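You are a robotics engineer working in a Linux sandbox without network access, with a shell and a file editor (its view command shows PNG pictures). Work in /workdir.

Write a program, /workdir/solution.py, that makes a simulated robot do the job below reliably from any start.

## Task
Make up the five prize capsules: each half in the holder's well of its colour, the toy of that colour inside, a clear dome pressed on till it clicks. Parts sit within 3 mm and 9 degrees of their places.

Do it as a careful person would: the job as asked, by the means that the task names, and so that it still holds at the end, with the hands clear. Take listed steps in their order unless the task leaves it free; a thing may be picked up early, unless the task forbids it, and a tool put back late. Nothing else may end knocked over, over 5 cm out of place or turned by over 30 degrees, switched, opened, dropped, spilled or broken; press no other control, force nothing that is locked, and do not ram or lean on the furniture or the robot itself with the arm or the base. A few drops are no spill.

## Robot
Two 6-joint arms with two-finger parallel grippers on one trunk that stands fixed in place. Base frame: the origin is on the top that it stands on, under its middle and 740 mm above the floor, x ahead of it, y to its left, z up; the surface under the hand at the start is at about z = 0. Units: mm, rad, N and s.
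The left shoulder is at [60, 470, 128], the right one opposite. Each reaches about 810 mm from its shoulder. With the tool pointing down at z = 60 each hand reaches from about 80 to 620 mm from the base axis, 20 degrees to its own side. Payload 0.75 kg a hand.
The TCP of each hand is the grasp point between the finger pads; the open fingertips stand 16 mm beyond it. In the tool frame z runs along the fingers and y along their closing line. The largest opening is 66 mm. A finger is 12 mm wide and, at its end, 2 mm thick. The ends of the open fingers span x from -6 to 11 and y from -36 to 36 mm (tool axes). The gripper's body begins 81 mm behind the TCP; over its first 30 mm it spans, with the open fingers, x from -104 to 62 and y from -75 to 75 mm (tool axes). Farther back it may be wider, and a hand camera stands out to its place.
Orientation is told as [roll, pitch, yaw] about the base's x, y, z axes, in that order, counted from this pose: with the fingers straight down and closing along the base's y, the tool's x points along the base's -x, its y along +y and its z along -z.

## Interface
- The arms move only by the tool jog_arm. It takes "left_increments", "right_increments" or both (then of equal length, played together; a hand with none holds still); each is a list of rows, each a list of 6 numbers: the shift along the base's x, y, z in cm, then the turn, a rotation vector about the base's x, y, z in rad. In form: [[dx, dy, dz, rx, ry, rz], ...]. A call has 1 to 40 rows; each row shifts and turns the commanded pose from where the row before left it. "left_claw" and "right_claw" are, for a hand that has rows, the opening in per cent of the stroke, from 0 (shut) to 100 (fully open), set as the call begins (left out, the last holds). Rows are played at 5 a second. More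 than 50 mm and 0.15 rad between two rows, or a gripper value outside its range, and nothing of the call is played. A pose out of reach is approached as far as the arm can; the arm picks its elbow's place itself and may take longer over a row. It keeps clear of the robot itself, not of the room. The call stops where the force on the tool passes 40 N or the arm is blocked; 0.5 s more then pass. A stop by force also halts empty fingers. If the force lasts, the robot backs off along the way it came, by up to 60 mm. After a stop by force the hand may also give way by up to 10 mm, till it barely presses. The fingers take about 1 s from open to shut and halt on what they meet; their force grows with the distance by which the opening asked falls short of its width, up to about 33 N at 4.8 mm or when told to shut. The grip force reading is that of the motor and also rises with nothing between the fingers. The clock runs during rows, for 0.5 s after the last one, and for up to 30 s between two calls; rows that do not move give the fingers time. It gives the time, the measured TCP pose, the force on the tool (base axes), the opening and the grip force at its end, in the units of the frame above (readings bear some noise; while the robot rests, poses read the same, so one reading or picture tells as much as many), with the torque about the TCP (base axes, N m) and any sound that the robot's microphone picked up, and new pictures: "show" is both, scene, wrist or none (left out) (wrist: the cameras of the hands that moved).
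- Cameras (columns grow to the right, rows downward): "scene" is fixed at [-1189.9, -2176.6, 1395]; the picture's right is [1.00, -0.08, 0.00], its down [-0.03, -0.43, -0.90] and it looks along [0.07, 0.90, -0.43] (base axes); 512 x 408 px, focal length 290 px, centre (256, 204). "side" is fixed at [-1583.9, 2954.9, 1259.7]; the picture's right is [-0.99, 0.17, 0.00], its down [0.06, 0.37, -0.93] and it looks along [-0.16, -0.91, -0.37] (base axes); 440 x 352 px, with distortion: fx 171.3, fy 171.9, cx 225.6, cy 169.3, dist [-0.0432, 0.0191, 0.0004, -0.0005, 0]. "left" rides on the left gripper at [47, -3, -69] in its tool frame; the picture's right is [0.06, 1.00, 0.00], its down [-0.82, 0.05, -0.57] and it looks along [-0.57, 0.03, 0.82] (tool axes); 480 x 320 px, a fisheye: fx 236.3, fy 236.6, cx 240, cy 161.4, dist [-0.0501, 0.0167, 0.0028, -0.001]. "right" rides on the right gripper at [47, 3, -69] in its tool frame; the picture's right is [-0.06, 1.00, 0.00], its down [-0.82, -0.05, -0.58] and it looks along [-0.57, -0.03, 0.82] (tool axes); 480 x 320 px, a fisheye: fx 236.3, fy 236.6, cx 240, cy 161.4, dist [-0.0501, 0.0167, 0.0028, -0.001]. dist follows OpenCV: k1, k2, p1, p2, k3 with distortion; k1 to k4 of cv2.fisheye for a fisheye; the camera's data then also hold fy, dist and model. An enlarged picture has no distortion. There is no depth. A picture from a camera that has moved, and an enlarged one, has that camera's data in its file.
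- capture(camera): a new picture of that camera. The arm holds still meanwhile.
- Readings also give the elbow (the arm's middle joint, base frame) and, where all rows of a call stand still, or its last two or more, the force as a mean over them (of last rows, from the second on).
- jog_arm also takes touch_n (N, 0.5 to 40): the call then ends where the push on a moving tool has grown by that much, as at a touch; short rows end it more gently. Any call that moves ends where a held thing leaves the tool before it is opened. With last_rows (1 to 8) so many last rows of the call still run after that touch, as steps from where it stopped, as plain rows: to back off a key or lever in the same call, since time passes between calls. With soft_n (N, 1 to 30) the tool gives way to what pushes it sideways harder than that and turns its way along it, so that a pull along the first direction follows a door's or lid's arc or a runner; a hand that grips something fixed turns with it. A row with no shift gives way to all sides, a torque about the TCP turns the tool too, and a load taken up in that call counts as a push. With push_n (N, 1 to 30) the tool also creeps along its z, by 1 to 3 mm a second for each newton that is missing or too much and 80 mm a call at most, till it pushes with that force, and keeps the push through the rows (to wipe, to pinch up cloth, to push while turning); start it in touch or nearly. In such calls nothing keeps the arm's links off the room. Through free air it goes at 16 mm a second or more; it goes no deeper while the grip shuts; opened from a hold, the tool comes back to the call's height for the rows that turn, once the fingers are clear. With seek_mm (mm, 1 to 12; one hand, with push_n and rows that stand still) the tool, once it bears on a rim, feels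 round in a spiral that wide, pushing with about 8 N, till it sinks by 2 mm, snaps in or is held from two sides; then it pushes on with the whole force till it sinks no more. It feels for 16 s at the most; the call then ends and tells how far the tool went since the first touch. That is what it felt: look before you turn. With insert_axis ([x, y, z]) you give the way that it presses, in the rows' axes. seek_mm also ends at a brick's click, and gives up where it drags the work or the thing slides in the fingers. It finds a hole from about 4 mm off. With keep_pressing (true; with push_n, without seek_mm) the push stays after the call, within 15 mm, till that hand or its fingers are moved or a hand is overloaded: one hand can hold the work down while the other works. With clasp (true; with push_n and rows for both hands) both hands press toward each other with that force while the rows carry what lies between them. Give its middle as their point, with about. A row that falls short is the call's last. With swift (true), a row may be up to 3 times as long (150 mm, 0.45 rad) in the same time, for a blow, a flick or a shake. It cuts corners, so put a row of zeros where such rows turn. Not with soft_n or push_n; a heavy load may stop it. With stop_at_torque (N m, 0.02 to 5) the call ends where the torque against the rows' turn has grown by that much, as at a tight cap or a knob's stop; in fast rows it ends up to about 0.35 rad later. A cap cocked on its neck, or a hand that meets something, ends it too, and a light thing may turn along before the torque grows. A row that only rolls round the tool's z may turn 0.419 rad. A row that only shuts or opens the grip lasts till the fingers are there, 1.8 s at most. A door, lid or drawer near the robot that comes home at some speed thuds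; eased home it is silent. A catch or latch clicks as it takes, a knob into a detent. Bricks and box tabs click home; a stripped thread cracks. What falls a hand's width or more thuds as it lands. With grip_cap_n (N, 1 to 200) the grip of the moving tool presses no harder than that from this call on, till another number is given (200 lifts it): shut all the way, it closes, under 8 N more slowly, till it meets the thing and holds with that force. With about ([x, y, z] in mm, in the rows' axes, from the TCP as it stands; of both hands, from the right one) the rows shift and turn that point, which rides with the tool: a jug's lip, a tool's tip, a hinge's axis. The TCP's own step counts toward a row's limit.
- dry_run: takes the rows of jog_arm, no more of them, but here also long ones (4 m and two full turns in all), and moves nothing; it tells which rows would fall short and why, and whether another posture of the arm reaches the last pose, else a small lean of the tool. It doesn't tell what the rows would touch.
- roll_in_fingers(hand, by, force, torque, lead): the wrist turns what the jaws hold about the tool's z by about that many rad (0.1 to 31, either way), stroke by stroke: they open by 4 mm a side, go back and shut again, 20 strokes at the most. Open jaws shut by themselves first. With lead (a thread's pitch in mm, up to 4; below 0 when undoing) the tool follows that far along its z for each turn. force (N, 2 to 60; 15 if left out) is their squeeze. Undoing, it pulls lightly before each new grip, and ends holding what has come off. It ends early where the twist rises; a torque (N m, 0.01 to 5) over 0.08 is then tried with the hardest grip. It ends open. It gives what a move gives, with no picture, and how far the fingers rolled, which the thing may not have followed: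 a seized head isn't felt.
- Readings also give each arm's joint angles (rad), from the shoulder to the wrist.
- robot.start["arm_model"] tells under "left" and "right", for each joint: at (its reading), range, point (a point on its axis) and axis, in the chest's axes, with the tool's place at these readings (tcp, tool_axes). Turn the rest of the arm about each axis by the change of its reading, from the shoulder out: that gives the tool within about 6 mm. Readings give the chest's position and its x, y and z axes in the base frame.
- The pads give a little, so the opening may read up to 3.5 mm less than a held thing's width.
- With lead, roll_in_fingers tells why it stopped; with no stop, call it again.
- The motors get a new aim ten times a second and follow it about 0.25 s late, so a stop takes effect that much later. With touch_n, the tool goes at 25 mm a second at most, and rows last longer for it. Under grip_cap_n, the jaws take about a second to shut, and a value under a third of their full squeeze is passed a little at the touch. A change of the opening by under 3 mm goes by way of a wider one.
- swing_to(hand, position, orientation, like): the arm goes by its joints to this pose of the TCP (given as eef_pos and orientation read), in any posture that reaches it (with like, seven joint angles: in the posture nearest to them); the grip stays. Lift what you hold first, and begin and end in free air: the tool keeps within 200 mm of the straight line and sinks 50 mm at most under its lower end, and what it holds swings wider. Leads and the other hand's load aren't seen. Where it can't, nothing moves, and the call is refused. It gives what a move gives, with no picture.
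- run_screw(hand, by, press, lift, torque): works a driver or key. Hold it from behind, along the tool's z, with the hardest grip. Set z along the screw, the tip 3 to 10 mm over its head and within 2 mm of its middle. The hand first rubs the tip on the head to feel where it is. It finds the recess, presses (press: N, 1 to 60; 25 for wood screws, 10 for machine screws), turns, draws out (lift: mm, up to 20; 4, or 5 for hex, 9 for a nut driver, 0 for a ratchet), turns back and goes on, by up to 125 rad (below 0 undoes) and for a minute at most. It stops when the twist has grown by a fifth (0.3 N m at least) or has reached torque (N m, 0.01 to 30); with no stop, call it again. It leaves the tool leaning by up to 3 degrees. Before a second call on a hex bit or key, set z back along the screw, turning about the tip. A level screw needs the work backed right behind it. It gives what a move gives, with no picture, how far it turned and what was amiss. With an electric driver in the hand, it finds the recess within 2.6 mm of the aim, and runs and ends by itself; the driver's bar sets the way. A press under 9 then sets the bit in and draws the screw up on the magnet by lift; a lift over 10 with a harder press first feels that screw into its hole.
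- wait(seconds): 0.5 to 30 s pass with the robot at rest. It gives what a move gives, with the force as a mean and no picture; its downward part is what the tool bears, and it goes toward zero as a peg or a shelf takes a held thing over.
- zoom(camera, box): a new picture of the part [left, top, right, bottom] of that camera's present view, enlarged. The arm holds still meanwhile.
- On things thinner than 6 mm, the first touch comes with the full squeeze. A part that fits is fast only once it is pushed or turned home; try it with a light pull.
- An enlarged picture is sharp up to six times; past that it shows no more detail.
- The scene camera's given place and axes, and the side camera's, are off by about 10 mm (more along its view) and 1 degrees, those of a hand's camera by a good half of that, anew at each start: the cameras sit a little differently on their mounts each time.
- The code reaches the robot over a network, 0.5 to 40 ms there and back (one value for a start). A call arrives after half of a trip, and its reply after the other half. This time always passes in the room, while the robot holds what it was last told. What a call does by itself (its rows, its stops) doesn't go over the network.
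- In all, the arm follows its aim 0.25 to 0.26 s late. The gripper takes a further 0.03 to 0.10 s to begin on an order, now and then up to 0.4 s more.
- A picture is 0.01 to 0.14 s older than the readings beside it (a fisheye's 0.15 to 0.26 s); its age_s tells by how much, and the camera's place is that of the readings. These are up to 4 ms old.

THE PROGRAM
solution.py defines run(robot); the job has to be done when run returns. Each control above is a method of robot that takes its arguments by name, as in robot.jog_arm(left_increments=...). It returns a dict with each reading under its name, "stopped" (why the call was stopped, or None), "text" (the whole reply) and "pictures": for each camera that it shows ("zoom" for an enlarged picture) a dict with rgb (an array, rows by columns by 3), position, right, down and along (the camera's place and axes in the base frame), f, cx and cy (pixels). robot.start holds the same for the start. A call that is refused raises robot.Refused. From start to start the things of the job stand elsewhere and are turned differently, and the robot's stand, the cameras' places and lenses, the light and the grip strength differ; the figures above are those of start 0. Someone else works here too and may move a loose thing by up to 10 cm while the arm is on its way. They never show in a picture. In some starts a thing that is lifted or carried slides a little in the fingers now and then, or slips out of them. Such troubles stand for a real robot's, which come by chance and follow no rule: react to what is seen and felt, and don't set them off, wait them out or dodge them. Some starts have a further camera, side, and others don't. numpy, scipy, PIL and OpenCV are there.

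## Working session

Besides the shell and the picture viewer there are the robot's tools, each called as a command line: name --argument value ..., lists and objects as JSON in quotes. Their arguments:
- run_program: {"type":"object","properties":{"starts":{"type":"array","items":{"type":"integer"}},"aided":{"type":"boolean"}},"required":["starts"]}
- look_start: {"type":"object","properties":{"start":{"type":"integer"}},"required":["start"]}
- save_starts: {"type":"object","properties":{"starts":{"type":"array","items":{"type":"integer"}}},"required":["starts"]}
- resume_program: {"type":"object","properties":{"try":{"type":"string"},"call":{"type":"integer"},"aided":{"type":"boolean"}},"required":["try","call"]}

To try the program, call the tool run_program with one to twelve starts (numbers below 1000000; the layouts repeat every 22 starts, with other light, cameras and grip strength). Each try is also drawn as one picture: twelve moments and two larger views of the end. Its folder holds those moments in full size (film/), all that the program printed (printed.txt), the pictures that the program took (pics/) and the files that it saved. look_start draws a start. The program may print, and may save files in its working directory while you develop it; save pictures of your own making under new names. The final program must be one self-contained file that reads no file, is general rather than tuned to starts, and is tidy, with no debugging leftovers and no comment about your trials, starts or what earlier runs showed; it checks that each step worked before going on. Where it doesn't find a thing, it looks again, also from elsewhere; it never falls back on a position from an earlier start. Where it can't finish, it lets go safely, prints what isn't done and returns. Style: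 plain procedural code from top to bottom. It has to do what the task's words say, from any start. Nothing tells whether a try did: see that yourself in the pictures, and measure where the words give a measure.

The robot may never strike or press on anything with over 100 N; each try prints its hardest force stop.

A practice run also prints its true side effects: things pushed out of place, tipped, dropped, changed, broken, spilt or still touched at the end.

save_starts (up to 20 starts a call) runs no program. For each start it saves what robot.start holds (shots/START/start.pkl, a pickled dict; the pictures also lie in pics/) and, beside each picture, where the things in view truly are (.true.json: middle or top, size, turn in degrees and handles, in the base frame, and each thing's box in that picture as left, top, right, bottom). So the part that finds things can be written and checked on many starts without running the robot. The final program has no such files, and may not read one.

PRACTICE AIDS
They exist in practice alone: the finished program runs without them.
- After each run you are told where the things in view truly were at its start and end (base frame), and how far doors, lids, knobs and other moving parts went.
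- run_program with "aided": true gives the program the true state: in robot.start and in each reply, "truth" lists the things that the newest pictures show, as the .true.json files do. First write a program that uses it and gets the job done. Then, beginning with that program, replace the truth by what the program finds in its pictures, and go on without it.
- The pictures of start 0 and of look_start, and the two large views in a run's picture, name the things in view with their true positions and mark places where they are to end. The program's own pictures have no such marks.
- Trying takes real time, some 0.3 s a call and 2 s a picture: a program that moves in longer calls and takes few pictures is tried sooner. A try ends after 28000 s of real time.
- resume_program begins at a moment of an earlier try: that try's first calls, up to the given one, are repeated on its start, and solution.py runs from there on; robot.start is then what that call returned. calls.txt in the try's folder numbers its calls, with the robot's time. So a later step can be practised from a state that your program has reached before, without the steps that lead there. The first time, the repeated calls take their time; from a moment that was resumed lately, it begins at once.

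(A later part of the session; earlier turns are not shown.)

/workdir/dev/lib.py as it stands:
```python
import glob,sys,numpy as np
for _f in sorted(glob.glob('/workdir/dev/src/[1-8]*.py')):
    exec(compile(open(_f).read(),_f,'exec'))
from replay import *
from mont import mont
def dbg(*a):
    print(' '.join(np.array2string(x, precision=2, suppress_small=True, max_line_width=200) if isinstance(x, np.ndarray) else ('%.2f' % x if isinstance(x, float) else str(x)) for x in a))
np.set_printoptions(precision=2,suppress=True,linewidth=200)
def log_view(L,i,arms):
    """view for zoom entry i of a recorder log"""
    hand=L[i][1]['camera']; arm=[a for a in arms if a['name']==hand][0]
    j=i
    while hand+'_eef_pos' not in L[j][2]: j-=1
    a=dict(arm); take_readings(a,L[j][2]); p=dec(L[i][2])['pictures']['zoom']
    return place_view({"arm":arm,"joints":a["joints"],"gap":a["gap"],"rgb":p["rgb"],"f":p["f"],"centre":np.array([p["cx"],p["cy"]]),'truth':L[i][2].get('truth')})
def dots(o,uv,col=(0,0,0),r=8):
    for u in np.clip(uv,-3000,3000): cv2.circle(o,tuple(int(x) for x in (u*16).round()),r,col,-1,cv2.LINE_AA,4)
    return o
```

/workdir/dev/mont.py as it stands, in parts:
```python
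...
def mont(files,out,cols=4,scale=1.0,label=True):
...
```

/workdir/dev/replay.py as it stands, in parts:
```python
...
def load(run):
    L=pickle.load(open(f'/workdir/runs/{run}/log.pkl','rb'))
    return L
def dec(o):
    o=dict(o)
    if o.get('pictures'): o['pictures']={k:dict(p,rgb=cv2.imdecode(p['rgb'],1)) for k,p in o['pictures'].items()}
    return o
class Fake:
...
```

View /workdir/runs/008_start22/film.png

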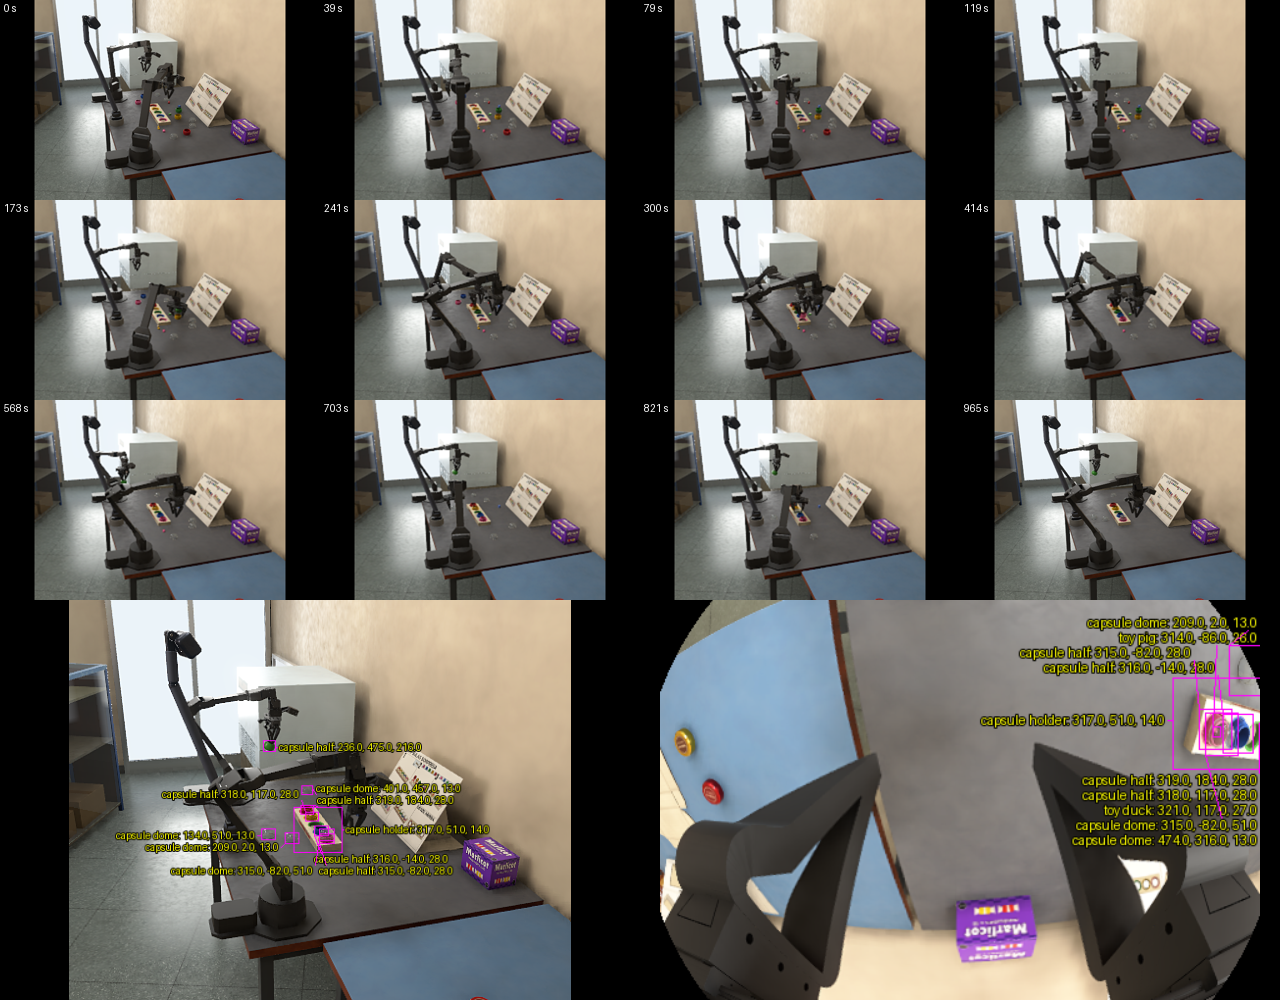

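```bash
cd /workdir/runs/008_start22 && cut -c1-230 dbg.txt | sed -n 215,420p | grep -v look_round
```

```text
[463] plan_grip -> [530.5,144.,0.] left lean 0.00 twist -0.20 True 0.25
[466] measure_part -> False [530.5,144.,0.] ((half [519.,148.,53.] -146.00 1) (frog [522.,146.,50.] -126.00 1) ( die [527.,149.,10.] 111.00 0))
[468] fit_part TROUBLE it is not where it was seen
[468] fit_part ========= toy pink
[468] plan_grip -> [283.7,-210.1,0.] right lean 0.00 twist 0.00 True 0.00
[472] measure_part -> True [283.5,-209.9,0.] (( pig [280.,-208.,10.] 96.00 0))
[472] plan_grip -> [283.5,-209.9,0.] right lean 0.00 twist 0.72 True 0.36
[480] measure_part -> True [283.9,-209.,0.] (( pig [280.,-208.,10.] 96.00 0))
[482] grip_part -> right True {kind=toy colour=pink hold=P[3.7,0.,24.]tilt0.3 gap=15.20 bias=[1.,-0.4,0.]}
[484] measure_held -> True P[3.5,-0.,24.]tilt0.3
[485] see_holder -> [-0.,0.4,0.4]
[490] lower_to -> [0.4,0.1,0.4]
[491] press_down -> 7.00 P[319.3,-82.7,25.6]tilt0.5 [319.8,-83.9,25.5]
[497] is_seated -> True [319.8,-83.9,14.9] ((half [315.,-80.,28.] -31.00 0) ( pig [314.,-85.,26.] 62.00 0))
[497] fit_part -> True
[497] fit_part ========= dome red
[497] plan_grip -> [444.,462.,0.] left lean 0.00 twist 0.00 True 0.00
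[502] fit_round -> 0.36 P[441.6,456.4,0.8]tilt0.0 d [-2.4,-5.6,0.8]
[502] measure_part -> True [441.6,456.4,0.] ((half [438.,465.,47.] -101.00 0) (frog [442.,466.,43.] -81.00 0) (dome [438.,458.,13.] -170.00 0))
[502] plan_grip -> [441.6,456.4,0.] left lean 0.00 twist 0.00 True 0.00
[504]    ! stopped in row 3 (left hand): the force on the tool passed its limit at 42 N (the readings are from after the stop); the commanded | heard None
[505]    ! stopped in row 7 (left hand): the force on the tool passed its limit at 40 N (the readings are from after the stop); the commanded | heard None
[506]    ! stopped in row 9 (left hand): the force on the tool passed its limit at 40 N (the readings are from after the stop); the commanded | heard None
[507]    ! stopped in row 10 (left hand): the force on the tool passed its limit at 40 N (the readings are from after the stop); the commande | heard None
[508]    ! stopped in row 10 (left hand): the force on the tool passed its limit at 40 N (the readings are from after the stop); the commande | heard None
[510] fit_round -> 0.24 P[437.4,458.,-0.4]tilt0.0 d [-4.2,1.6,-0.4]
[510] measure_part -> False [441.6,456.4,0.] ((half [458.,461.,36.] -104.00 28) (frog [460.,461.,31.] -86.00 28) (dome [431.,458.,13.] -170.00 0))
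[511] fit_part TROUBLE it is not between the fingers
[511] fit_part ========= dome red
[511] plan_grip -> [441.6,456.4,0.] left lean 0.00 twist 0.00 True 0.00
[514] fit_round -> 0.21 P[435.4,464.4,0.]tilt0.0 d [-6.2,8.,0.]
[514] measure_part -> False [441.6,456.4,0.] ((half [425.,460.,54.] -103.00 37) (frog [426.,461.,49.] -87.00 37))
[516] fit_part TROUBLE it is not where it was seen
[516] fit_part ========= dome red
[516] plan_grip -> [405.,456.,0.] left lean 0.00 twist 0.00 True 0.00
[519] fit_round -> 0.22 P[398.2,468.,1.6]tilt0.0 d [-6.8,12.,1.6]
[519] measure_part -> False [405.,456.,0.] ((half [385.,459.,57.] -104.00 37) (frog [387.,459.,52.] -88.00 37) (dome [401.,457.,13.] -168.00 0))
[521] fit_part TROUBLE it is not where it was seen
[521] fit_part ========= dome red
[521] plan_grip -> [483.,318.,0.] left lean 0.00 twist 0.00 True 0.00
[524] fit_round -> 0.23 P[478.8,310.4,-0.8]tilt0.0 d [-4.2,-7.6,-0.8]
[524] measure_part -> False [483.,318.,0.] ((half [465.,324.,54.] -121.00 37) (frog [466.,324.,48.] -105.00 37) (dome [474.,316.,13.] -80.00 0))
[526] fit_part TROUBLE it is not where it was seen
[526] fit_part ========= dome red
[526] plan_grip -> [405.,-96.,0.] right lean 0.00 twist -0.20 False 15.39
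[530] fit_round -> 0.16 P[395.2,-112.4,1.6]tilt0.0 d [-3.8,-1.4,1.6]
[530] measure_part -> False [399.,-111.,0.] ()
[532] fit_part TROUBLE it is not where it was seen
[532] fit_part ========= dome red
[532] plan_grip -> [114.,114.,0.] left lean 0.00 twist 0.00 True 0.00
[536] fit_round -> 0.23 P[103.8,116.4,0.2]tilt0.0 d [-10.2,2.4,0.2]
[536] measure_part -> False [114.,114.,0.] ((half [104.,133.,52.] 177.00 36) (frog [105.,131.,47.] -166.00 36))
[538] fit_part TROUBLE it is not where it was seen
[538] fit_part ========= dome yellow
[538] plan_grip -> [534.,-108.,0.] right lean 0.14 twist 0.00 False 9.12
[542] fit_round -> 0.54 P[535.8,-107.6,-1.2]tilt0.0 d [-4.2,-2.6,-1.2]
[542] measure_part -> True [535.8,-107.6,-0.] ((dome [531.,-104.,13.] 146.00 0))
[542] plan_grip -> [535.8,-107.6,-0.] right lean 0.14 twist 0.00 False 9.12
[550] fit_round -> 0.52 P[536.,-107.6,-1.]tilt0.0 d [0.2,0.,-1.]
[550] measure_part -> True [536.,-107.6,-0.] ((dome [531.,-104.,13.] 146.00 0))
[552] grip_part -> right False {kind=dome colour=None hold=P[2.3,0.,17.9]tilt7.7 gap=48.10 bias=[0.,0.,0.]}
[552] put_down
[556] fit_round -> 0.38 P[141.4,49.7,14.1]tilt3.2 d [0.2,0.3,-0.4]
[556] fit_round -> 0.41 P[141.4,56.4,5.3]tilt4.6 d [0.2,7.1,-9.2]
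[556] measure_held -> True P[2.,-0.2,18.4]tilt4.5
[561] fit_part -> False
[561] fit_part ========= dome yellow
[561] plan_grip -> [153.,-54.,0.] left lean 0.00 twist 0.00 True 0.00
[566] fit_round -> 0.23 P[144.,-49.8,-0.4]tilt0.0 d [-9.,4.2,-0.4]
[566] measure_part -> False [153.,-54.,0.] ((half [143.,-32.,53.] 178.00 33) (frog [144.,-34.,48.] -165.00 33))
[570] fit_part TROUBLE it is not where it was seen
[570] fit_part ========= dome yellow
[570] plan_grip -> [-24.,-96.,0.] right lean 0.49 twist 0.60 False 14.32
[573] fit_round -> 0.13 P[-28.,-94.4,0.4]tilt0.0 d [-4.,1.6,0.4]
[573] measure_part -> False [-24.,-96.,0.] ()
[575] fit_part TROUBLE it is not where it was seen
[575] fit_part ========= dome yellow
[575] plan_grip -> [-27.,-189.,0.] right lean 0.00 twist 0.00 False 8.00
[578] fit_round -> 0.11 P[-35.8,-183.8,-1.6]tilt0.0 d [-8.8,5.2,-1.6]
[578] measure_part -> False [-27.,-189.,0.] ()
[580] fit_part TROUBLE it is not where it was seen
[580] fit_part ========= dome yellow
[580] plan_grip -> [9.,-162.,0.] left lean 0.28 twist 0.20 True 7.93
[585] fit_round -> 0.13 P[1.,-150.,-1.4]tilt0.0 d [-8.,12.,-1.4]
[585] measure_part -> False [9.,-162.,0.] ()
[588] fit_part TROUBLE it is not where it was seen
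[588] fit_part ========= dome yellow
[588] plan_grip -> [-21.,-102.,0.] left lean 0.00 twist 0.60 True 14.37
[593] fit_round -> 0.14 P[-30.,-97.2,0.4]tilt0.0 d [-9.,4.8,0.4]
[593] measure_part -> False [-21.,-102.,0.] ()
[596] fit_part TROUBLE it is not where it was seen
[596] fit_part ========= dome green
[596] plan_grip -> [504.,-189.,0.] right lean 0.14 twist 0.00 True 2.49
[599] fit_round -> 0.53 P[499.,-188.8,-1.2]tilt0.0 d [-5.,-2.8,-1.2]
[599] measure_part -> True [499.,-188.8,-0.] ((dome [495.,-186.,13.] -22.00 0))
[599] plan_grip -> [499.,-188.8,-0.] right lean 0.14 twist 0.00 True 2.49
[605] fit_round -> 0.51 P[499.4,-189.,-1.]tilt0.0 d [0.4,-0.2,-1.]
[605] measure_part -> True [499.4,-189.,-0.] ((dome [495.,-186.,13.] -22.00 0))
[607] grip_part -> right True {kind=dome colour=None hold=P[6.,0.,18.5]tilt8.4 gap=48.10 bias=[0.,0.,0.]}
[610] fit_round -> 0.41 P[382.1,20.2,56.8]tilt1.8 d [0.6,0.8,-1.]
[610] fit_round -> 0.40 P[382.5,20.1,56.9]tilt3.8 d [1.,0.7,-1.]
[610] measure_held -> True P[5.2,-0.2,19.7]tilt10.2
[611] see_holder -> [-0.2,0.2,0.5]
[616] lower_to -> [0.3,-0.4,0.5]
[617]    ! stopped in row 16 (right hand): the force on the tool changed by as much as was asked; the commanded pose now lies on the row's li | heard None
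[617] press_down -> 8.00 P[322.8,47.5,24.]tilt0.2 [322.5,47.8,18.5]
[618]    ! stopped in row 5 (right hand): the force on the tool changed by as much as was asked; the commanded pose now lies on the row's lin | heard None
[618] press_down -> 13.00 P[323.2,48.,23.8]tilt0.5 [322.5,47.8,6.]
[622] fit_round -> 0.41 P[384.4,18.6,62.1]tilt0.2 d [-0.1,-0.2,-0.]
[622] fit_round -> 0.37 P[386.7,21.7,57.1]tilt12.2 d [2.3,3.,-5.]
[622] measure_held -> True P[5.3,-0.2,19.6]tilt11.1
[623] see_holder -> [-0.1,0.1,0.4]
[632] lower_to -> [0.4,0.3,-1.1]
[633] press_down -> 8.00 P[323.,47.2,25.]tilt0.6 [322.7,47.7,18.4]
[634]    ! stopped in row 7 (right hand): the force on the tool changed by as much as was asked; the commanded pose now lies on the row's lin | heard None
[634] press_down -> 13.00 P[322.8,47.6,24.1]tilt1.3 [322.7,47.7,5.9]
[638] fit_round -> 0.41 P[385.,19.3,67.3]tilt0.3 d [0.,0.,-0.2]
[638] fit_round -> 0.39 P[387.5,22.6,62.]tilt11.6 d [2.6,3.4,-5.5]
[638] measure_held -> True P[5.3,-0.2,19.8]tilt12.0
[639] see_holder -> [-0.1,0.1,0.3]
[648] lower_to -> [1.8,2.,3.]
[649] press_down -> 8.00 P[322.3,48.1,24.3]tilt1.0 [322.7,47.7,18.3]
[650]    ! stopped in row 6 (right hand): the force on the tool changed by as much as was asked; the commanded pose now lies on the row's lin | heard None
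[650] press_down -> 13.00 P[322.,47.7,24.7]tilt0.6 [322.7,47.7,5.8]
[651] put_down
[655] fit_round -> 0.40 P[216.8,-2.8,20.8]tilt1.1 d [-0.2,-0.1,0.3]
[655] fit_round -> 0.38 P[218.1,1.2,15.8]tilt13.7 d [1.1,3.9,-4.7]
[655] measure_held -> True P[5.4,-0.,19.4]tilt11.6
[660] fit_part -> False
[660] fit_part ========= dome green
[660] plan_grip -> [-21.,-93.,0.] right lean 0.42 twist 0.60 False 18.14
[663] fit_round -> 0.13 P[-32.6,-87.4,0.8]tilt0.0 d [-11.6,5.6,0.8]
[663] measure_part -> False [-21.,-93.,0.] ()
[665] fit_part TROUBLE it is not where it was seen
[665] fit_part ========= dome green
[665] plan_grip -> [75.,-72.,0.] left lean 0.56 twist -1.20 False 13.68
[670] fit_round -> 0.23 P[83.8,-65.4,0.2]tilt0.0 d [8.8,6.6,0.2]
[670] measure_part -> False [75.,-72.,0.] ()
[674] fit_part TROUBLE it is not where it was seen
[674] fit_part ========= dome green
[674] plan_grip -> [-21.,-102.,0.] right lean 0.14 twist 0.40 True 13.33
[677] fit_round -> 0.12 P[-32.8,-95.2,1.2]tilt0.0 d [-11.8,6.8,1.2]
[677] measure_part -> False [-21.,-102.,0.] ()
[679] fit_part TROUBLE it is not where it was seen
[679] fit_part ========= dome green
[679] plan_grip -> [72.,-66.,0.] left lean 0.56 twist -1.20 False 14.42
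[684] fit_round -> 0.25 P[81.8,-59.,1.6]tilt0.0 d [9.8,7.,1.6]
[684] measure_part -> False [72.,-66.,0.] ()
[688] fit_part TROUBLE it is not where it was seen
[688] fit_part ========= dome green
[688] plan_grip -> [-3.,-87.,0.] right lean 0.35 twist 0.80 False 32.73
[691] fit_round -> 0.11 P[8.6,-89.6,-0.2]tilt0.0 d [11.6,-2.6,-0.2]
[691] measure_part -> False [-3.,-87.,0.] ()
[693] fit_part TROUBLE it is not where it was seen
[693] fit_part ========= dome pink
[693] plan_grip -> [165.,-399.,0.] right lean 0.00 twist 0.00 True 15.07
[697] fit_round -> 0.13 P[170.2,-397.8,-0.6]tilt0.0 d [5.2,1.2,-0.6]
[697] measure_part -> False [165.,-399.,0.] ()
[700] fit_part TROUBLE it is not where it was seen
[700] fit_part ========= dome pink
[700] plan_grip -> [324.,-291.,0.] right lean 0.00 twist 0.00 True 0.00
[703] fit_round -> 0.58 P[322.4,-296.2,-1.]tilt0.0 d [-4.6,-2.2,-1.]
[703] measure_part -> True [322.4,-296.2,-0.] ((dome [319.,-293.,13.] 67.00 0))
[703] plan_grip -> [322.4,-296.2,-0.] right lean 0.00 twist 0.00 True 0.00
[711] fit_round -> 0.55 P[322.8,-296.,-1.]tilt0.0 d [0.4,0.2,-1.]
[711] measure_part -> True [322.8,-296.,-0.] ((dome [319.,-293.,13.] 67.00 0))
[713] grip_part -> right True {kind=dome colour=None hold=P[-1.6,0.,19.1]tilt0.4 gap=47.40 bias=[0.,0.,0.]}
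[715] fit_round -> 0.38 P[374.2,-119.5,49.7]tilt3.7 d [-0.1,-0.1,-0.8]
[715] fit_round -> 0.39 P[377.9,-114.6,40.8]tilt3.6 d [3.6,4.7,-9.6]
[715] measure_held -> True P[-1.5,0.,19.9]tilt3.3
[716] see_holder -> None
[719] fit_round -> 0.38 P[265.1,-47.9,65.5]tilt0.6 d [-0.1,-0.1,0.8]
[719] fit_round -> 0.40 P[265.4,-47.5,65.5]tilt7.3 d [0.2,0.2,0.8]
[719] measure_held -> True P[-1.4,-0.,19.1]tilt2.9
[720] see_holder -> [0.4,-0.1,0.1]
[724] lower_to -> [-0.1,-0.2,-1.]
[725]    ! stopped in row 8 (right hand): the force on the tool changed by as much as was asked; the commanded pose now lies on the row's lin | heard snap
[725] press_down -> 8.00 P[320.1,-84.6,37.6]tilt0.3 [320.1,-84.4,18.]
[729] fit_round -> 0.57 P[320.4,-84.4,37.2]tilt3.2 d [0.3,0.,-0.8]
[729] is_seated -> True [320.1,-84.4,38.] ((half [315.,-82.,28.] -30.00 0) ( pig [314.,-86.,26.] 62.00 0) (dome [315.,-82.,51.] 90.00 0))
[729] fit_part -> True
[732] real 1414.60 cpu 62.38
```

```bash
cd /workdir/dev && cat replay.py mont.py; ls ../runs/008_start22 | head; ls ../runs/008_start22/pics | wc -l; sed -n 350,362p ../runs/008_start22/calls.txt | cut -c1-250
```

```text
import pickle,cv2,numpy as np,sys
class Done(Exception): pass
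def load(run):
    L=pickle.load(open(f'/workdir/runs/{run}/log.pkl','rb'))
    return L
def dec(o):
    o=dict(o)
    if o.get('pictures'): o['pictures']={k:dict(p,rgb=cv2.imdecode(p['rgb'],1)) for k,p in o['pictures'].items()}
    return o
class Fake:
    class Refused(Exception): pass
    def __init__(s,run):
        s.L=load(run);s.i=0;s.start=dec(s.L[0][2]);s.log=[s.L[0]]
    def __getattr__(s,name):
        def call(**kw):
            s.i+=1
            if s.i>=len(s.L) or s.L[s.i][0]!=name: raise Done(s.i)
            s.log.append(s.L[s.i])
            return dec(s.L[s.i][2])
        return call
import sys,cv2,numpy as np
def mont(files,out,cols=4,scale=1.0,label=True):
    ims=[cv2.imread(f) if isinstance(f,str) else f for f in files]
    H=max(i.shape[0] for i in ims);W=max(i.shape[1] for i in ims)
    o=[]
    for f,i in zip(files,ims):
        b=np.zeros((H,W,3),np.uint8);b[:i.shape[0],:i.shape[1]]=i
        if scale!=1:b=cv2.resize(b,None,fx=scale,fy=scale,interpolation=cv2.INTER_CUBIC if scale>1 else cv2.INTER_AREA)
        if label and isinstance(f,str): cv2.putText(b,f.split('/')[-1][:-4],(3,15),0,.5,(0,255,255),1)
        o.append(b)
    while len(o)%cols:o.append(o[0]*0)
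    cv2.imwrite(out,np.vstack([np.hstack(o[i:i+cols]) for i in range(0,len(o),cols)]))
if __name__=='__main__':
    mont(sys.argv[4:],sys.argv[1],int(sys.argv[2]),float(sys.argv[3]))
cal.pkl
calls.txt
dbg.txt
film
film.png
log.pkl
pics
printed.txt
solution.py
454
350 449.9 s jog_arm
351 450.9 s jog_arm
352 453.1 s jog_arm
353 454.0 s jog_arm
354 455.0 s jog_arm
355 456.4 s jog_arm
356 457.7 s jog_arm
357 459.2 s jog_arm
358 459.2 s zoom
359 461.8 s jog_arm
360 461.9 s zoom
361 462.1 s zoom
362 464.0 s jog_arm
```

```bash
cd /workdir/dev && cat > t10.py <<'E'
exec(open('lib.py').read())
L=load('008_start22')
for i in list(range(270,278))+list(range(318,327))+list(range(349,362))+list(range(489,498)):
    n,kw,o=L[i]
    if n=='jog_arm':
        h='left' if 'left_increments' in kw else 'right'
        print(i,len(kw[h+'_increments']),kw.get(h+'_claw'),o[h+'_eef_pos'],o[h+'_finger_gap'],o[h+'_grip_force'],o[h+'_wrist_force'],o.get('heard'),[(t['name'][-4:],t['centre'],t['tilt']) for t in o.get('truth',[]) if 'toy' in t['name'] and abs(t['centre'][0]-318)<10])
ims=[dec(L[i][2])['pictures']['zoom']['rgb'][...,::-1] for i in (246,254,259,262,277,282,287,313,326,329,336,341,358,480,484,497)]
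mont(ims,'../v/a.png',4,0.7)
E
python3 t10.py
```

```text
270 2 None [329.0, 181.3, 66.6] 15.2 13.1 [0.9, -0.1, -2.8] None [(' car', [321.0, 183.0, 57.0], 0)]
271 2 None [327.4, 181.6, 65.2] 15.2 12.5 [4.7, -4.6, -1.6] None [(' car', [319.0, 183.0, 56.0], 0)]
272 2 None [328.7, 182.6, 65.5] 15.2 12.4 [-3.4, 5.3, -0.9] None [(' car', [320.0, 184.0, 56.0], 0)]
273 10 None [327.4, 181.7, 48.6] 15.2 12.3 [0.9, -1.1, 2.2] None [(' car', [320.0, 184.0, 39.0], 0)]
274 3 29.848484848484848 [327.1, 182.2, 47.4] 19.2 0.0 [2.1, -2.3, 3.8] None [(' car', [319.0, 184.0, 25.0], 1)]
275 4 None [327.8, 181.8, 70.4] 19.2 0.0 [0.1, 1.0, -2.8] None [(' car', [318.0, 184.0, 25.0], 0)]
276 5 None [329.1, 181.5, 100.7] 19.2 0.2 [-0.8, 0.2, -3.5] None [(' car', [318.0, 184.0, 25.0], 0)]
318 2 None [325.2, 114.7, 60.4] 16.6 12.4 [0.7, -1.4, 1.6] None [(' car', [318.0, 184.0, 25.0], 0), ('duck', [319.0, 116.0, 53.0], 0)]
319 2 None [325.9, 114.9, 63.3] 16.6 13.0 [-0.5, 1.5, -2.3] None [(' car', [318.0, 184.0, 25.0], 0), ('duck', [320.0, 116.0, 56.0], 0)]
320 9 None [324.9, 115.6, 47.6] 16.6 12.6 [-0.6, -1.7, 2.8] None [(' car', [318.0, 184.0, 25.0], 0), ('duck', [319.0, 117.0, 40.0], 0)]
321 2 None [324.4, 115.4, 47.2] 16.6 12.7 [-0.8, -0.5, -2.8] None [(' car', [318.0, 184.0, 25.0], 0), ('duck', [318.0, 117.0, 40.0], 0)]
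322 2 None [324.3, 114.6, 48.5] 16.6 12.5 [0.8, -1.0, -2.2] None [(' car', [318.0, 184.0, 25.0], 0), ('duck', [318.0, 116.0, 41.0], 0)]
323 3 31.96969696969697 [324.6, 114.3, 49.0] 20.7 0.0 [1.1, 0.0, -2.6] None [(' car', [318.0, 184.0, 25.0], 0), ('duck', [321.0, 117.0, 27.0], 0)]
324 4 None [325.0, 114.7, 69.8] 20.7 0.1 [1.2, -0.3, -2.7] None [(' car', [318.0, 184.0, 25.0], 0), ('duck', [321.0, 117.0, 27.0], 0)]
325 5 None [326.6, 113.2, 97.4] 20.7 0.0 [-0.9, -0.3, -3.7] None [(' car', [318.0, 184.0, 25.0], 0), ('duck', [321.0, 117.0, 27.0], 0)]
349 2 None [323.0, 45.7, 60.7] 22.6 12.6 [3.6, -6.4, -0.5] None [(' car', [318.0, 184.0, 25.0], 0), ('duck', [321.0, 117.0, 27.0], 0), ('frog', [319.0, 49.0, 53.0], 2)]
350 2 None [322.9, 46.0, 63.7] 22.6 12.9 [-1.2, 0.8, -2.9] None [(' car', [318.0, 184.0, 25.0], 0), ('duck', [321.0, 117.0, 27.0], 0), ('frog', [318.0, 49.0, 56.0], 1)]
351 2 None [323.1, 45.6, 63.7] 22.6 12.7 [3.9, -5.9, 0.6] None [(' car', [318.0, 184.0, 25.0], 0), ('duck', [321.0, 117.0, 27.0], 0), ('frog', [319.0, 49.0, 56.0], 1)]
352 7 None [321.9, 48.4, 53.0] 22.6 12.8 [0.8, -2.4, 1.8] None [(' car', [318.0, 184.0, 25.0], 0), ('duck', [321.0, 117.0, 27.0], 0), ('frog', [317.0, 51.0, 45.0], 1)]
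353 2 None [322.0, 48.3, 51.0] 22.6 12.8 [-3.8, 6.4, -0.5] None [(' car', [318.0, 184.0, 25.0], 0), ('duck', [321.0, 117.0, 27.0], 0), ('frog', [317.0, 51.0, 43.0], 1)]
354 2 None [323.2, 46.2, 52.9] 22.6 12.7 [-1.8, 3.4, -0.6] None [(' car', [318.0, 184.0, 25.0], 0), ('duck', [321.0, 117.0, 27.0], 0), ('frog', [319.0, 49.0, 45.0], 1)]
355 3 41.06060606060606 [323.6, 45.3, 52.8] 27.4 0.0 [1.3, -1.0, 1.3] None [(' car', [318.0, 184.0, 25.0], 0), ('duck', [321.0, 117.0, 27.0], 0), ('frog', [320.0, 49.0, 25.0], 0)]
356 4 None [323.7, 45.8, 70.8] 27.4 0.1 [-0.1, -1.3, -3.1] None [(' car', [318.0, 184.0, 25.0], 0), ('duck', [321.0, 117.0, 27.0], 0), ('frog', [320.0, 49.0, 43.0], 0)]
357 5 None [324.8, 45.3, 100.8] 27.4 0.0 [0.0, -0.2, -3.1] None [(' car', [318.0, 184.0, 25.0], 0), ('duck', [321.0, 117.0, 27.0], 0), ('frog', [321.0, 49.0, 73.0], 0)]
359 9 100.0 [526.5, 145.5, 85.1] 28.1 0.1 [-8.8, 7.3, -2.0] None [(' car', [318.0, 184.0, 25.0], 0), ('duck', [321.0, 117.0, 27.0], 0)]
489 2 None [317.3, -81.9, 70.9] 15.2 12.2 [-1.3, -1.9, 1.3] None [(' car', [318.0, 184.0, 25.0], 0), ('duck', [321.0, 117.0, 27.0], 0), (' pig', [315.0, -82.0, 58.0], 0)]
490 2 None [317.8, -81.1, 70.0] 15.2 12.8 [0.7, -0.1, 2.0] None [(' car', [318.0, 184.0, 25.0], 0), ('duck', [321.0, 117.0, 27.0], 0), (' pig', [315.0, -81.0, 57.0], 0)]
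491 12 None [316.8, -80.2, 48.8] 15.2 12.9 [-0.4, 0.2, 2.1] None [(' car', [318.0, 184.0, 25.0], 0), ('duck', [321.0, 117.0, 27.0], 0), (' pig', [314.0, -80.0, 36.0], 1)]
492 2 None [318.4, -80.6, 48.1] 15.2 13.0 [-3.8, -3.9, -1.0] None [(' car', [318.0, 184.0, 25.0], 0), ('duck', [321.0, 117.0, 27.0], 0), (' pig', [316.0, -81.0, 36.0], 0)]
493 2 None [316.8, -81.0, 49.1] 15.2 12.8 [-0.6, 0.0, -2.3] None [(' car', [318.0, 184.0, 25.0], 0), ('duck', [321.0, 117.0, 27.0], 0), (' pig', [314.0, -81.0, 36.0], 0)]
494 3 29.848484848484848 [316.9, -80.8, 49.7] 18.1 0.1 [0.0, -0.6, -1.9] None [(' car', [318.0, 184.0, 25.0], 0), ('duck', [321.0, 117.0, 27.0], 0), (' pig', [314.0, -85.0, 26.0], 0)]
495 4 None [316.7, -80.2, 68.7] 19.2 0.0 [1.1, 1.6, -2.5] None [(' car', [318.0, 184.0, 25.0], 0), ('duck', [321.0, 117.0, 27.0], 0), (' pig', [314.0, -85.0, 26.0], 0)]
496 5 None [318.0, -78.0, 97.9] 19.2 0.0 [1.5, 2.9, -2.1] None [(' car', [318.0, 184.0, 25.0], 0), ('duck', [321.0, 117.0, 27.0], 0), (' pig', [314.0, -85.0, 26.0], 0)]
```

View /workdir/v/a.png

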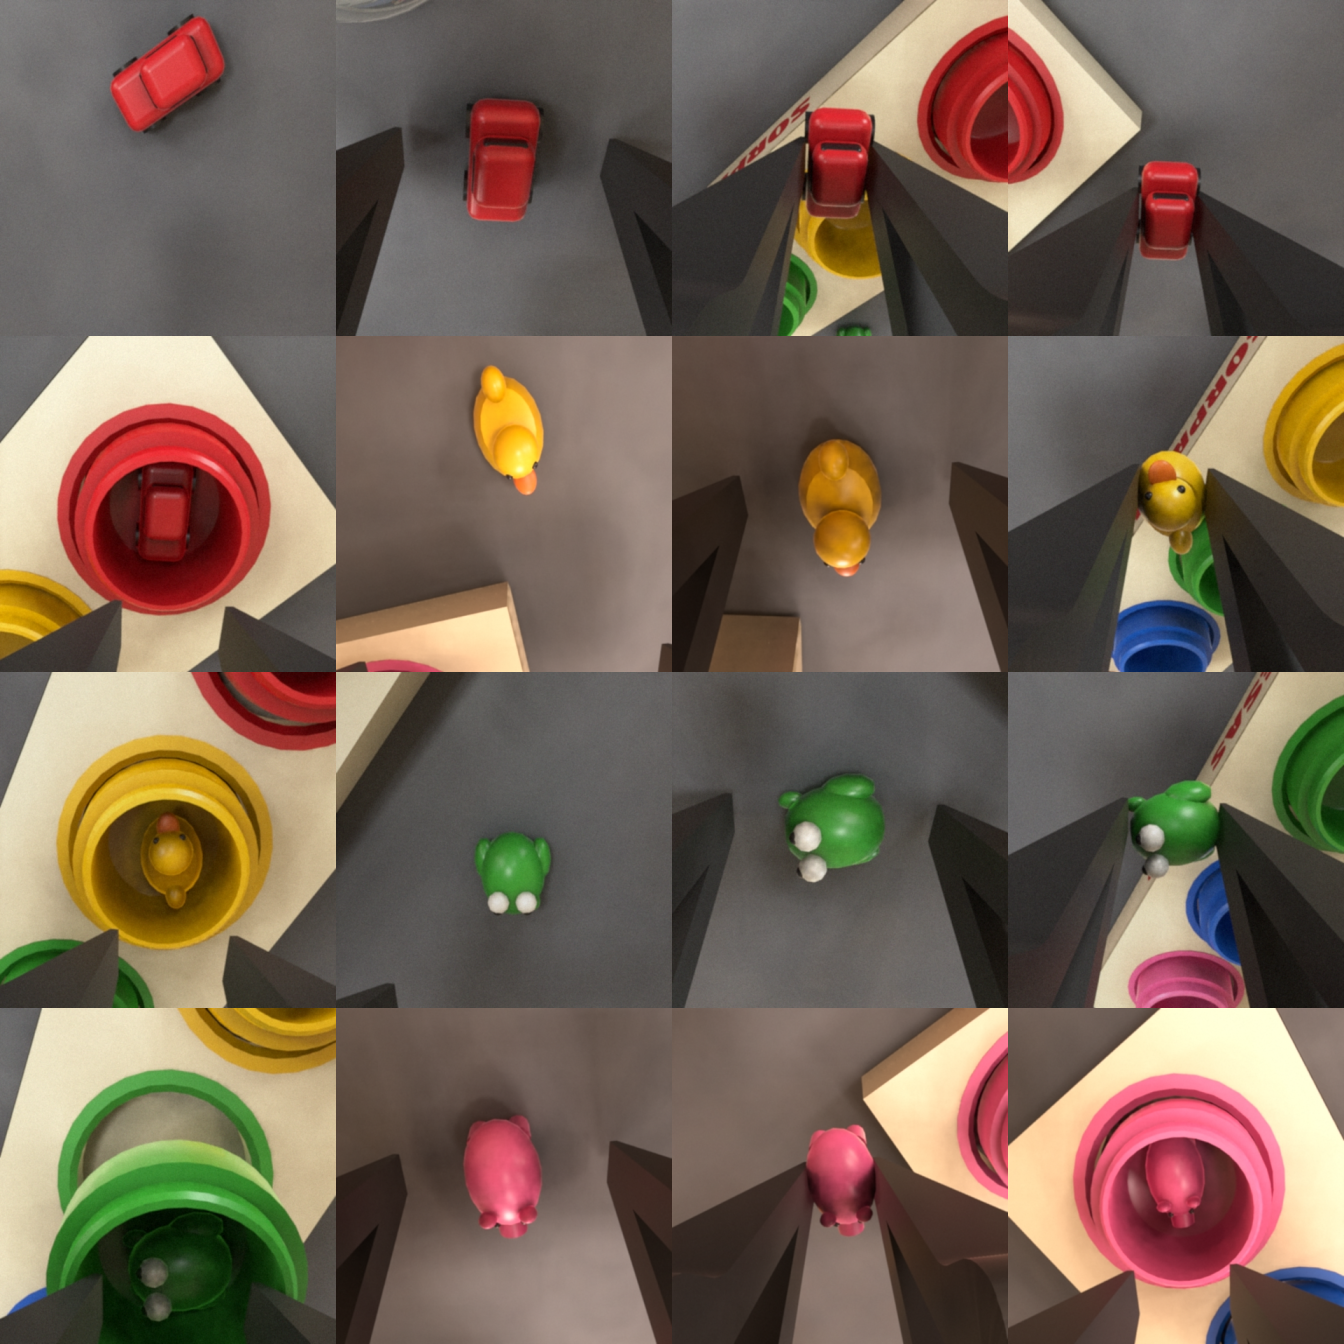

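```bash
cd /workdir && python3 - <<'E'
import json,glob
f=sorted(glob.glob('shots/0/**/*.true.json',recursive=True)); print(f)
d=json.load(open(f[0])); print(type(d), d if not isinstance(d,list) else d[:4])
ks=set()
for g in glob.glob('shots/*/**/*.true.json',recursive=True):
    d=json.load(open(g))
    for t in (d if isinstance(d,list) else d.get('things',[])): ks|=set(t)
print(ks)
E
ls runs; cat dev/x1.py | head -30; tail -3 runs/008_start22/calls.txt; nproc; uptime
```

```text
['shots/0/pics/000_left.true.json', 'shots/0/pics/000_right.true.json', 'shots/0/pics/000_scene.true.json', 'shots/0/pics/000_side.true.json']
<class 'dict'> {'time_s': 0.0, 'things': [{'name': 'capsule holder', 'centre': [317.0, 51.0, 14.0], 'size': [340.0, 90.0, 27.0], 'yaw': -91.0, 'tilt': 0, 'foot_top_z': [0.0, 27.0], 'box': [81, 38, 290, 126]}, {'name': 'capsule half', 'centre': [414.0, -278.0, 16.0], 'size': [49.0, 49.0, 32.0], 'yaw': -11.0, 'tilt': 0, 'foot_top_z': [0.0, 32.0], 'box': [44, 110, 63, 133]}, {'name': 'toy car', 'centre': [476.0, 255.0, 9.0], 'size': [29.0, 16.0, 18.0], 'yaw': -117.0, 'tilt': 0, 'foot_top_z': [0.0, 18.0], 'box': [279, 167, 294, 181]}, {'name': 'capsule half', 'centre': [442.0, -43.0, 16.0], 'size': [49.0, 49.0, 32.0], 'yaw': 50.0, 'tilt': 0, 'foot_top_z': [0.0, 32.0]}, {'name': 'toy duck', 'centre': [259.0, -158.0, 11.0], 'size': [30.0, 18.0, 22.0], 'yaw': 98.0, 'tilt': 0, 'foot_top_z': [0.0, 23.0], 'box': [75, 44, 89, 57]}, {'name': 'capsule half', 'centre': [490.0, 66.0, 16.0], 'size': [49.0, 49.0, 32.0], 'yaw': -153.0, 'tilt': 0, 'foot_top_z': [0.0, 32.0], 'box': [171, 157, 198, 185]}, {'name': 'toy frog', 'centre': [409.0, 38.0, 9.0], 'size': [23.0, 22.0, 18.0], 'yaw': -46.0, 'tilt': 0, 'foot_top_z': [0.0, 18.0], 'box': [170, 119, 178, 132]}, {'name': 'capsule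 half', 'centre': [300.0, 426.0, 16.0], 'size': [49.0, 49.0, 32.0], 'yaw': -7.0, 'tilt': 0, 'foot_top_z': [0.0, 32.0], 'box': [382, 85, 412, 119]}, {'name': 'toy die', 'centre': [527.0, 149.0, 10.0], 'size': [19.0, 19.0, 19.0], 'yaw': 111.0, 'tilt': 0, 'foot_top_z': [0.0, 19.0], 'box': [220, 184, 233, 198]}, {'name': 'capsule half', 'centre': [225.0, 303.0, 16.0], 'size': [49.0, 49.0, 32.0], 'yaw': -10.0, 'tilt': 0, 'foot_top_z': [0.0, 32.0], 'box': [323, 22, 362, 59]}, {'name': 'toy pig', 'centre': [280.0, -208.0, 10.0], 'size': [27.0, 16.0, 20.0], 'yaw': 96.0, 'tilt': 0, 'foot_top_z': [0.0, 21.0], 'box': [61, 57, 73, 69]}, {'name': 'capsule dome', 'centre': [319.0, -293.0, 13.0], 'size': [49.0, 49.0, 26.0], 'yaw': 67.0, 'tilt': 0, 'foot_top_z': [0.0, 26.0], 'box': [35, 69, 58, 96]}, {'name': 'capsule dome', 'centre': [531.0, -104.0, 13.0], 'size': [49.0, 49.0, 26.0], 'yaw': 146.0, 'tilt': 0, 'foot_top_z': [0.0, 26.0]}, {'name': 'capsule dome', 'centre': [495.0, -186.0, 13.0], 'size': [49.0, 49.0, 26.0], 'yaw': -22.0, 'tilt': 0, 'foot_top_z': [0.0, 26.0]}, {'name': 'capsule dome', 'centre': [438.0, 458.0, 13.0], 'size': [49.0, 49.0, 26.0], 'yaw': -170.0, 'tilt': 0, 'foot_top_z': [0.0, 26.0]}, {'name': 'capsule dome', 'centre': [474.0, 316.0, 13.0], 'size': [49.0, 49.0, 26.0], 'yaw': -80.0, 'tilt': 0, 'foot_top_z': [0.0, 26.0], 'box': [304, 165, 330, 191]}]}
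{'size', 'box', 'tilt', 'name', 'yaw', 'centre', 'foot_top_z'}
003_start0
004_start22
005_start0
005_start13
005_start5
006_start22
007_start22
008_start22
def true_things(o, name): return [t for t in o['truth'] if t['name']==name]
def setup(robot):
    arms=[make_arm(robot.start,h) for h in HANDS]
    for arm in arms: park(robot,arm)
    V={}
    for arm in arms:
        V[arm['name']]=survey(robot,arm); park(robot,arm)
        know_camera(arm,V[arm['name']])
        dbg('white',arm['white'],'tips',arm['tips']-carry(inverse(arm['given_mount']),TIP))
    views=V['left']+V['right']
    order=order_of_wells(views); dbg(order)
    dbg([add_sighting(v,order) for v in views])
    holder,m=calibrate(arms); dbg(holder[:2,3],*m)
    for arm in arms:
        mid=carry(holder,UP*27)
        for a in ((0,0,130),(0.8,0,90),(0.5,0.4,100),(-0.5,0.4,100),(-0.8,0,90),(-0.2,0.2,60)):
            v=view_holder(robot,arm,mid,*a); V[arm['name']].append(v); dbg(a,add_sighting(v,order))
        park(robot,arm)
        arm['tips']=locate_fingertips(V[arm['name']]);dbg('tips',arm['tips']-carry(inverse(arm['given_mount']),TIP))
    holder,m=calibrate(arms); dbg(holder[:2,3],np.degrees(np.arctan2(holder[1,0],holder[0,0])),*m)
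    for arm in arms: dbg(np.degrees(arm['offsets']),arm['mount'][:3,3])
    return arms,holder,order,V
def run(robot):
    arms,holder,order,V=setup(robot)
    dbg(true_things(robot.start,'capsule holder'))
    for arm in arms:
        def go(tip,yaw,lean=0,tol=.8,**k):
            g=hand_pose(tip,yaw,lean); n=len(robot.log); o=move(robot,arm,g,**k); e0=carry(tool_pose(arm),TIP)-tip
            e=settle(robot,arm,g,tol) if tol else 0
            dbg('go',np.array(tip),'first',e0,'last',carry(tool_pose(arm),TIP)-tip,len(robot.log)-n,np.array(robot.log[-1][2][arm['name']+'_wrist_force']),o['stopped']); return o
730 961.0 s jog_arm
731 962.4 s jog_arm
732 964.9 s jog_arm
2
 07:36:45 up  1:33,  0 users,  load average: 0.05, 0.04, 0.04
```

```bash
cd /workdir/dev && cat > states.py <<'E'
"""python3 states.py RUN : replay a run with its own solution.py and save the world at each fit_part"""
import sys,pickle,copy
from replay import *
run=sys.argv[1]
g={}
exec(open(f'/workdir/runs/{run}/solution.py').read(),g)
S={}
f=g['fit_part']
def fp(robot,world,kind,well):
    S[g['_n']()]=copy.deepcopy(world); return f(robot,world,kind,well)
g['fit_part']=fp
try: g['run'](Fake(run))
except Done as e: print('done',e)
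pickle.dump(S,open(f'/workdir/runs/{run}/states.pkl','wb')); print(list(S))
E
time python3 states.py 008_start22 | tail -2
cat > t11.py <<'E'
exec(open('lib.py').read())
L=load('008_start22')
ims=[dec(L[i][2])['pictures']['zoom']['rgb'][...,::-1] for i in (542,550,556,610,655,715,719,729,260,716,720,263)]
mont(ims,'../v/a.png',4,0.8)
E
python3 t11.py
```

```text
[['half', 'toy'], ['half', 'toy'], ['half', 'toy'], ['half'], ['half', 'toy', 'dome']]
[64, 87, 119, 152, 185, 213, 243, 277, 297, 326, 358, 363, 384, 405, 426, 447, 468, 497, 511, 516, 521, 526, 532, 538, 561, 570, 575, 580, 588, 596, 660, 665, 674, 679, 688, 693, 700]
real	0m49.827s
user	0m53.787s
sys	0m2.595s
```

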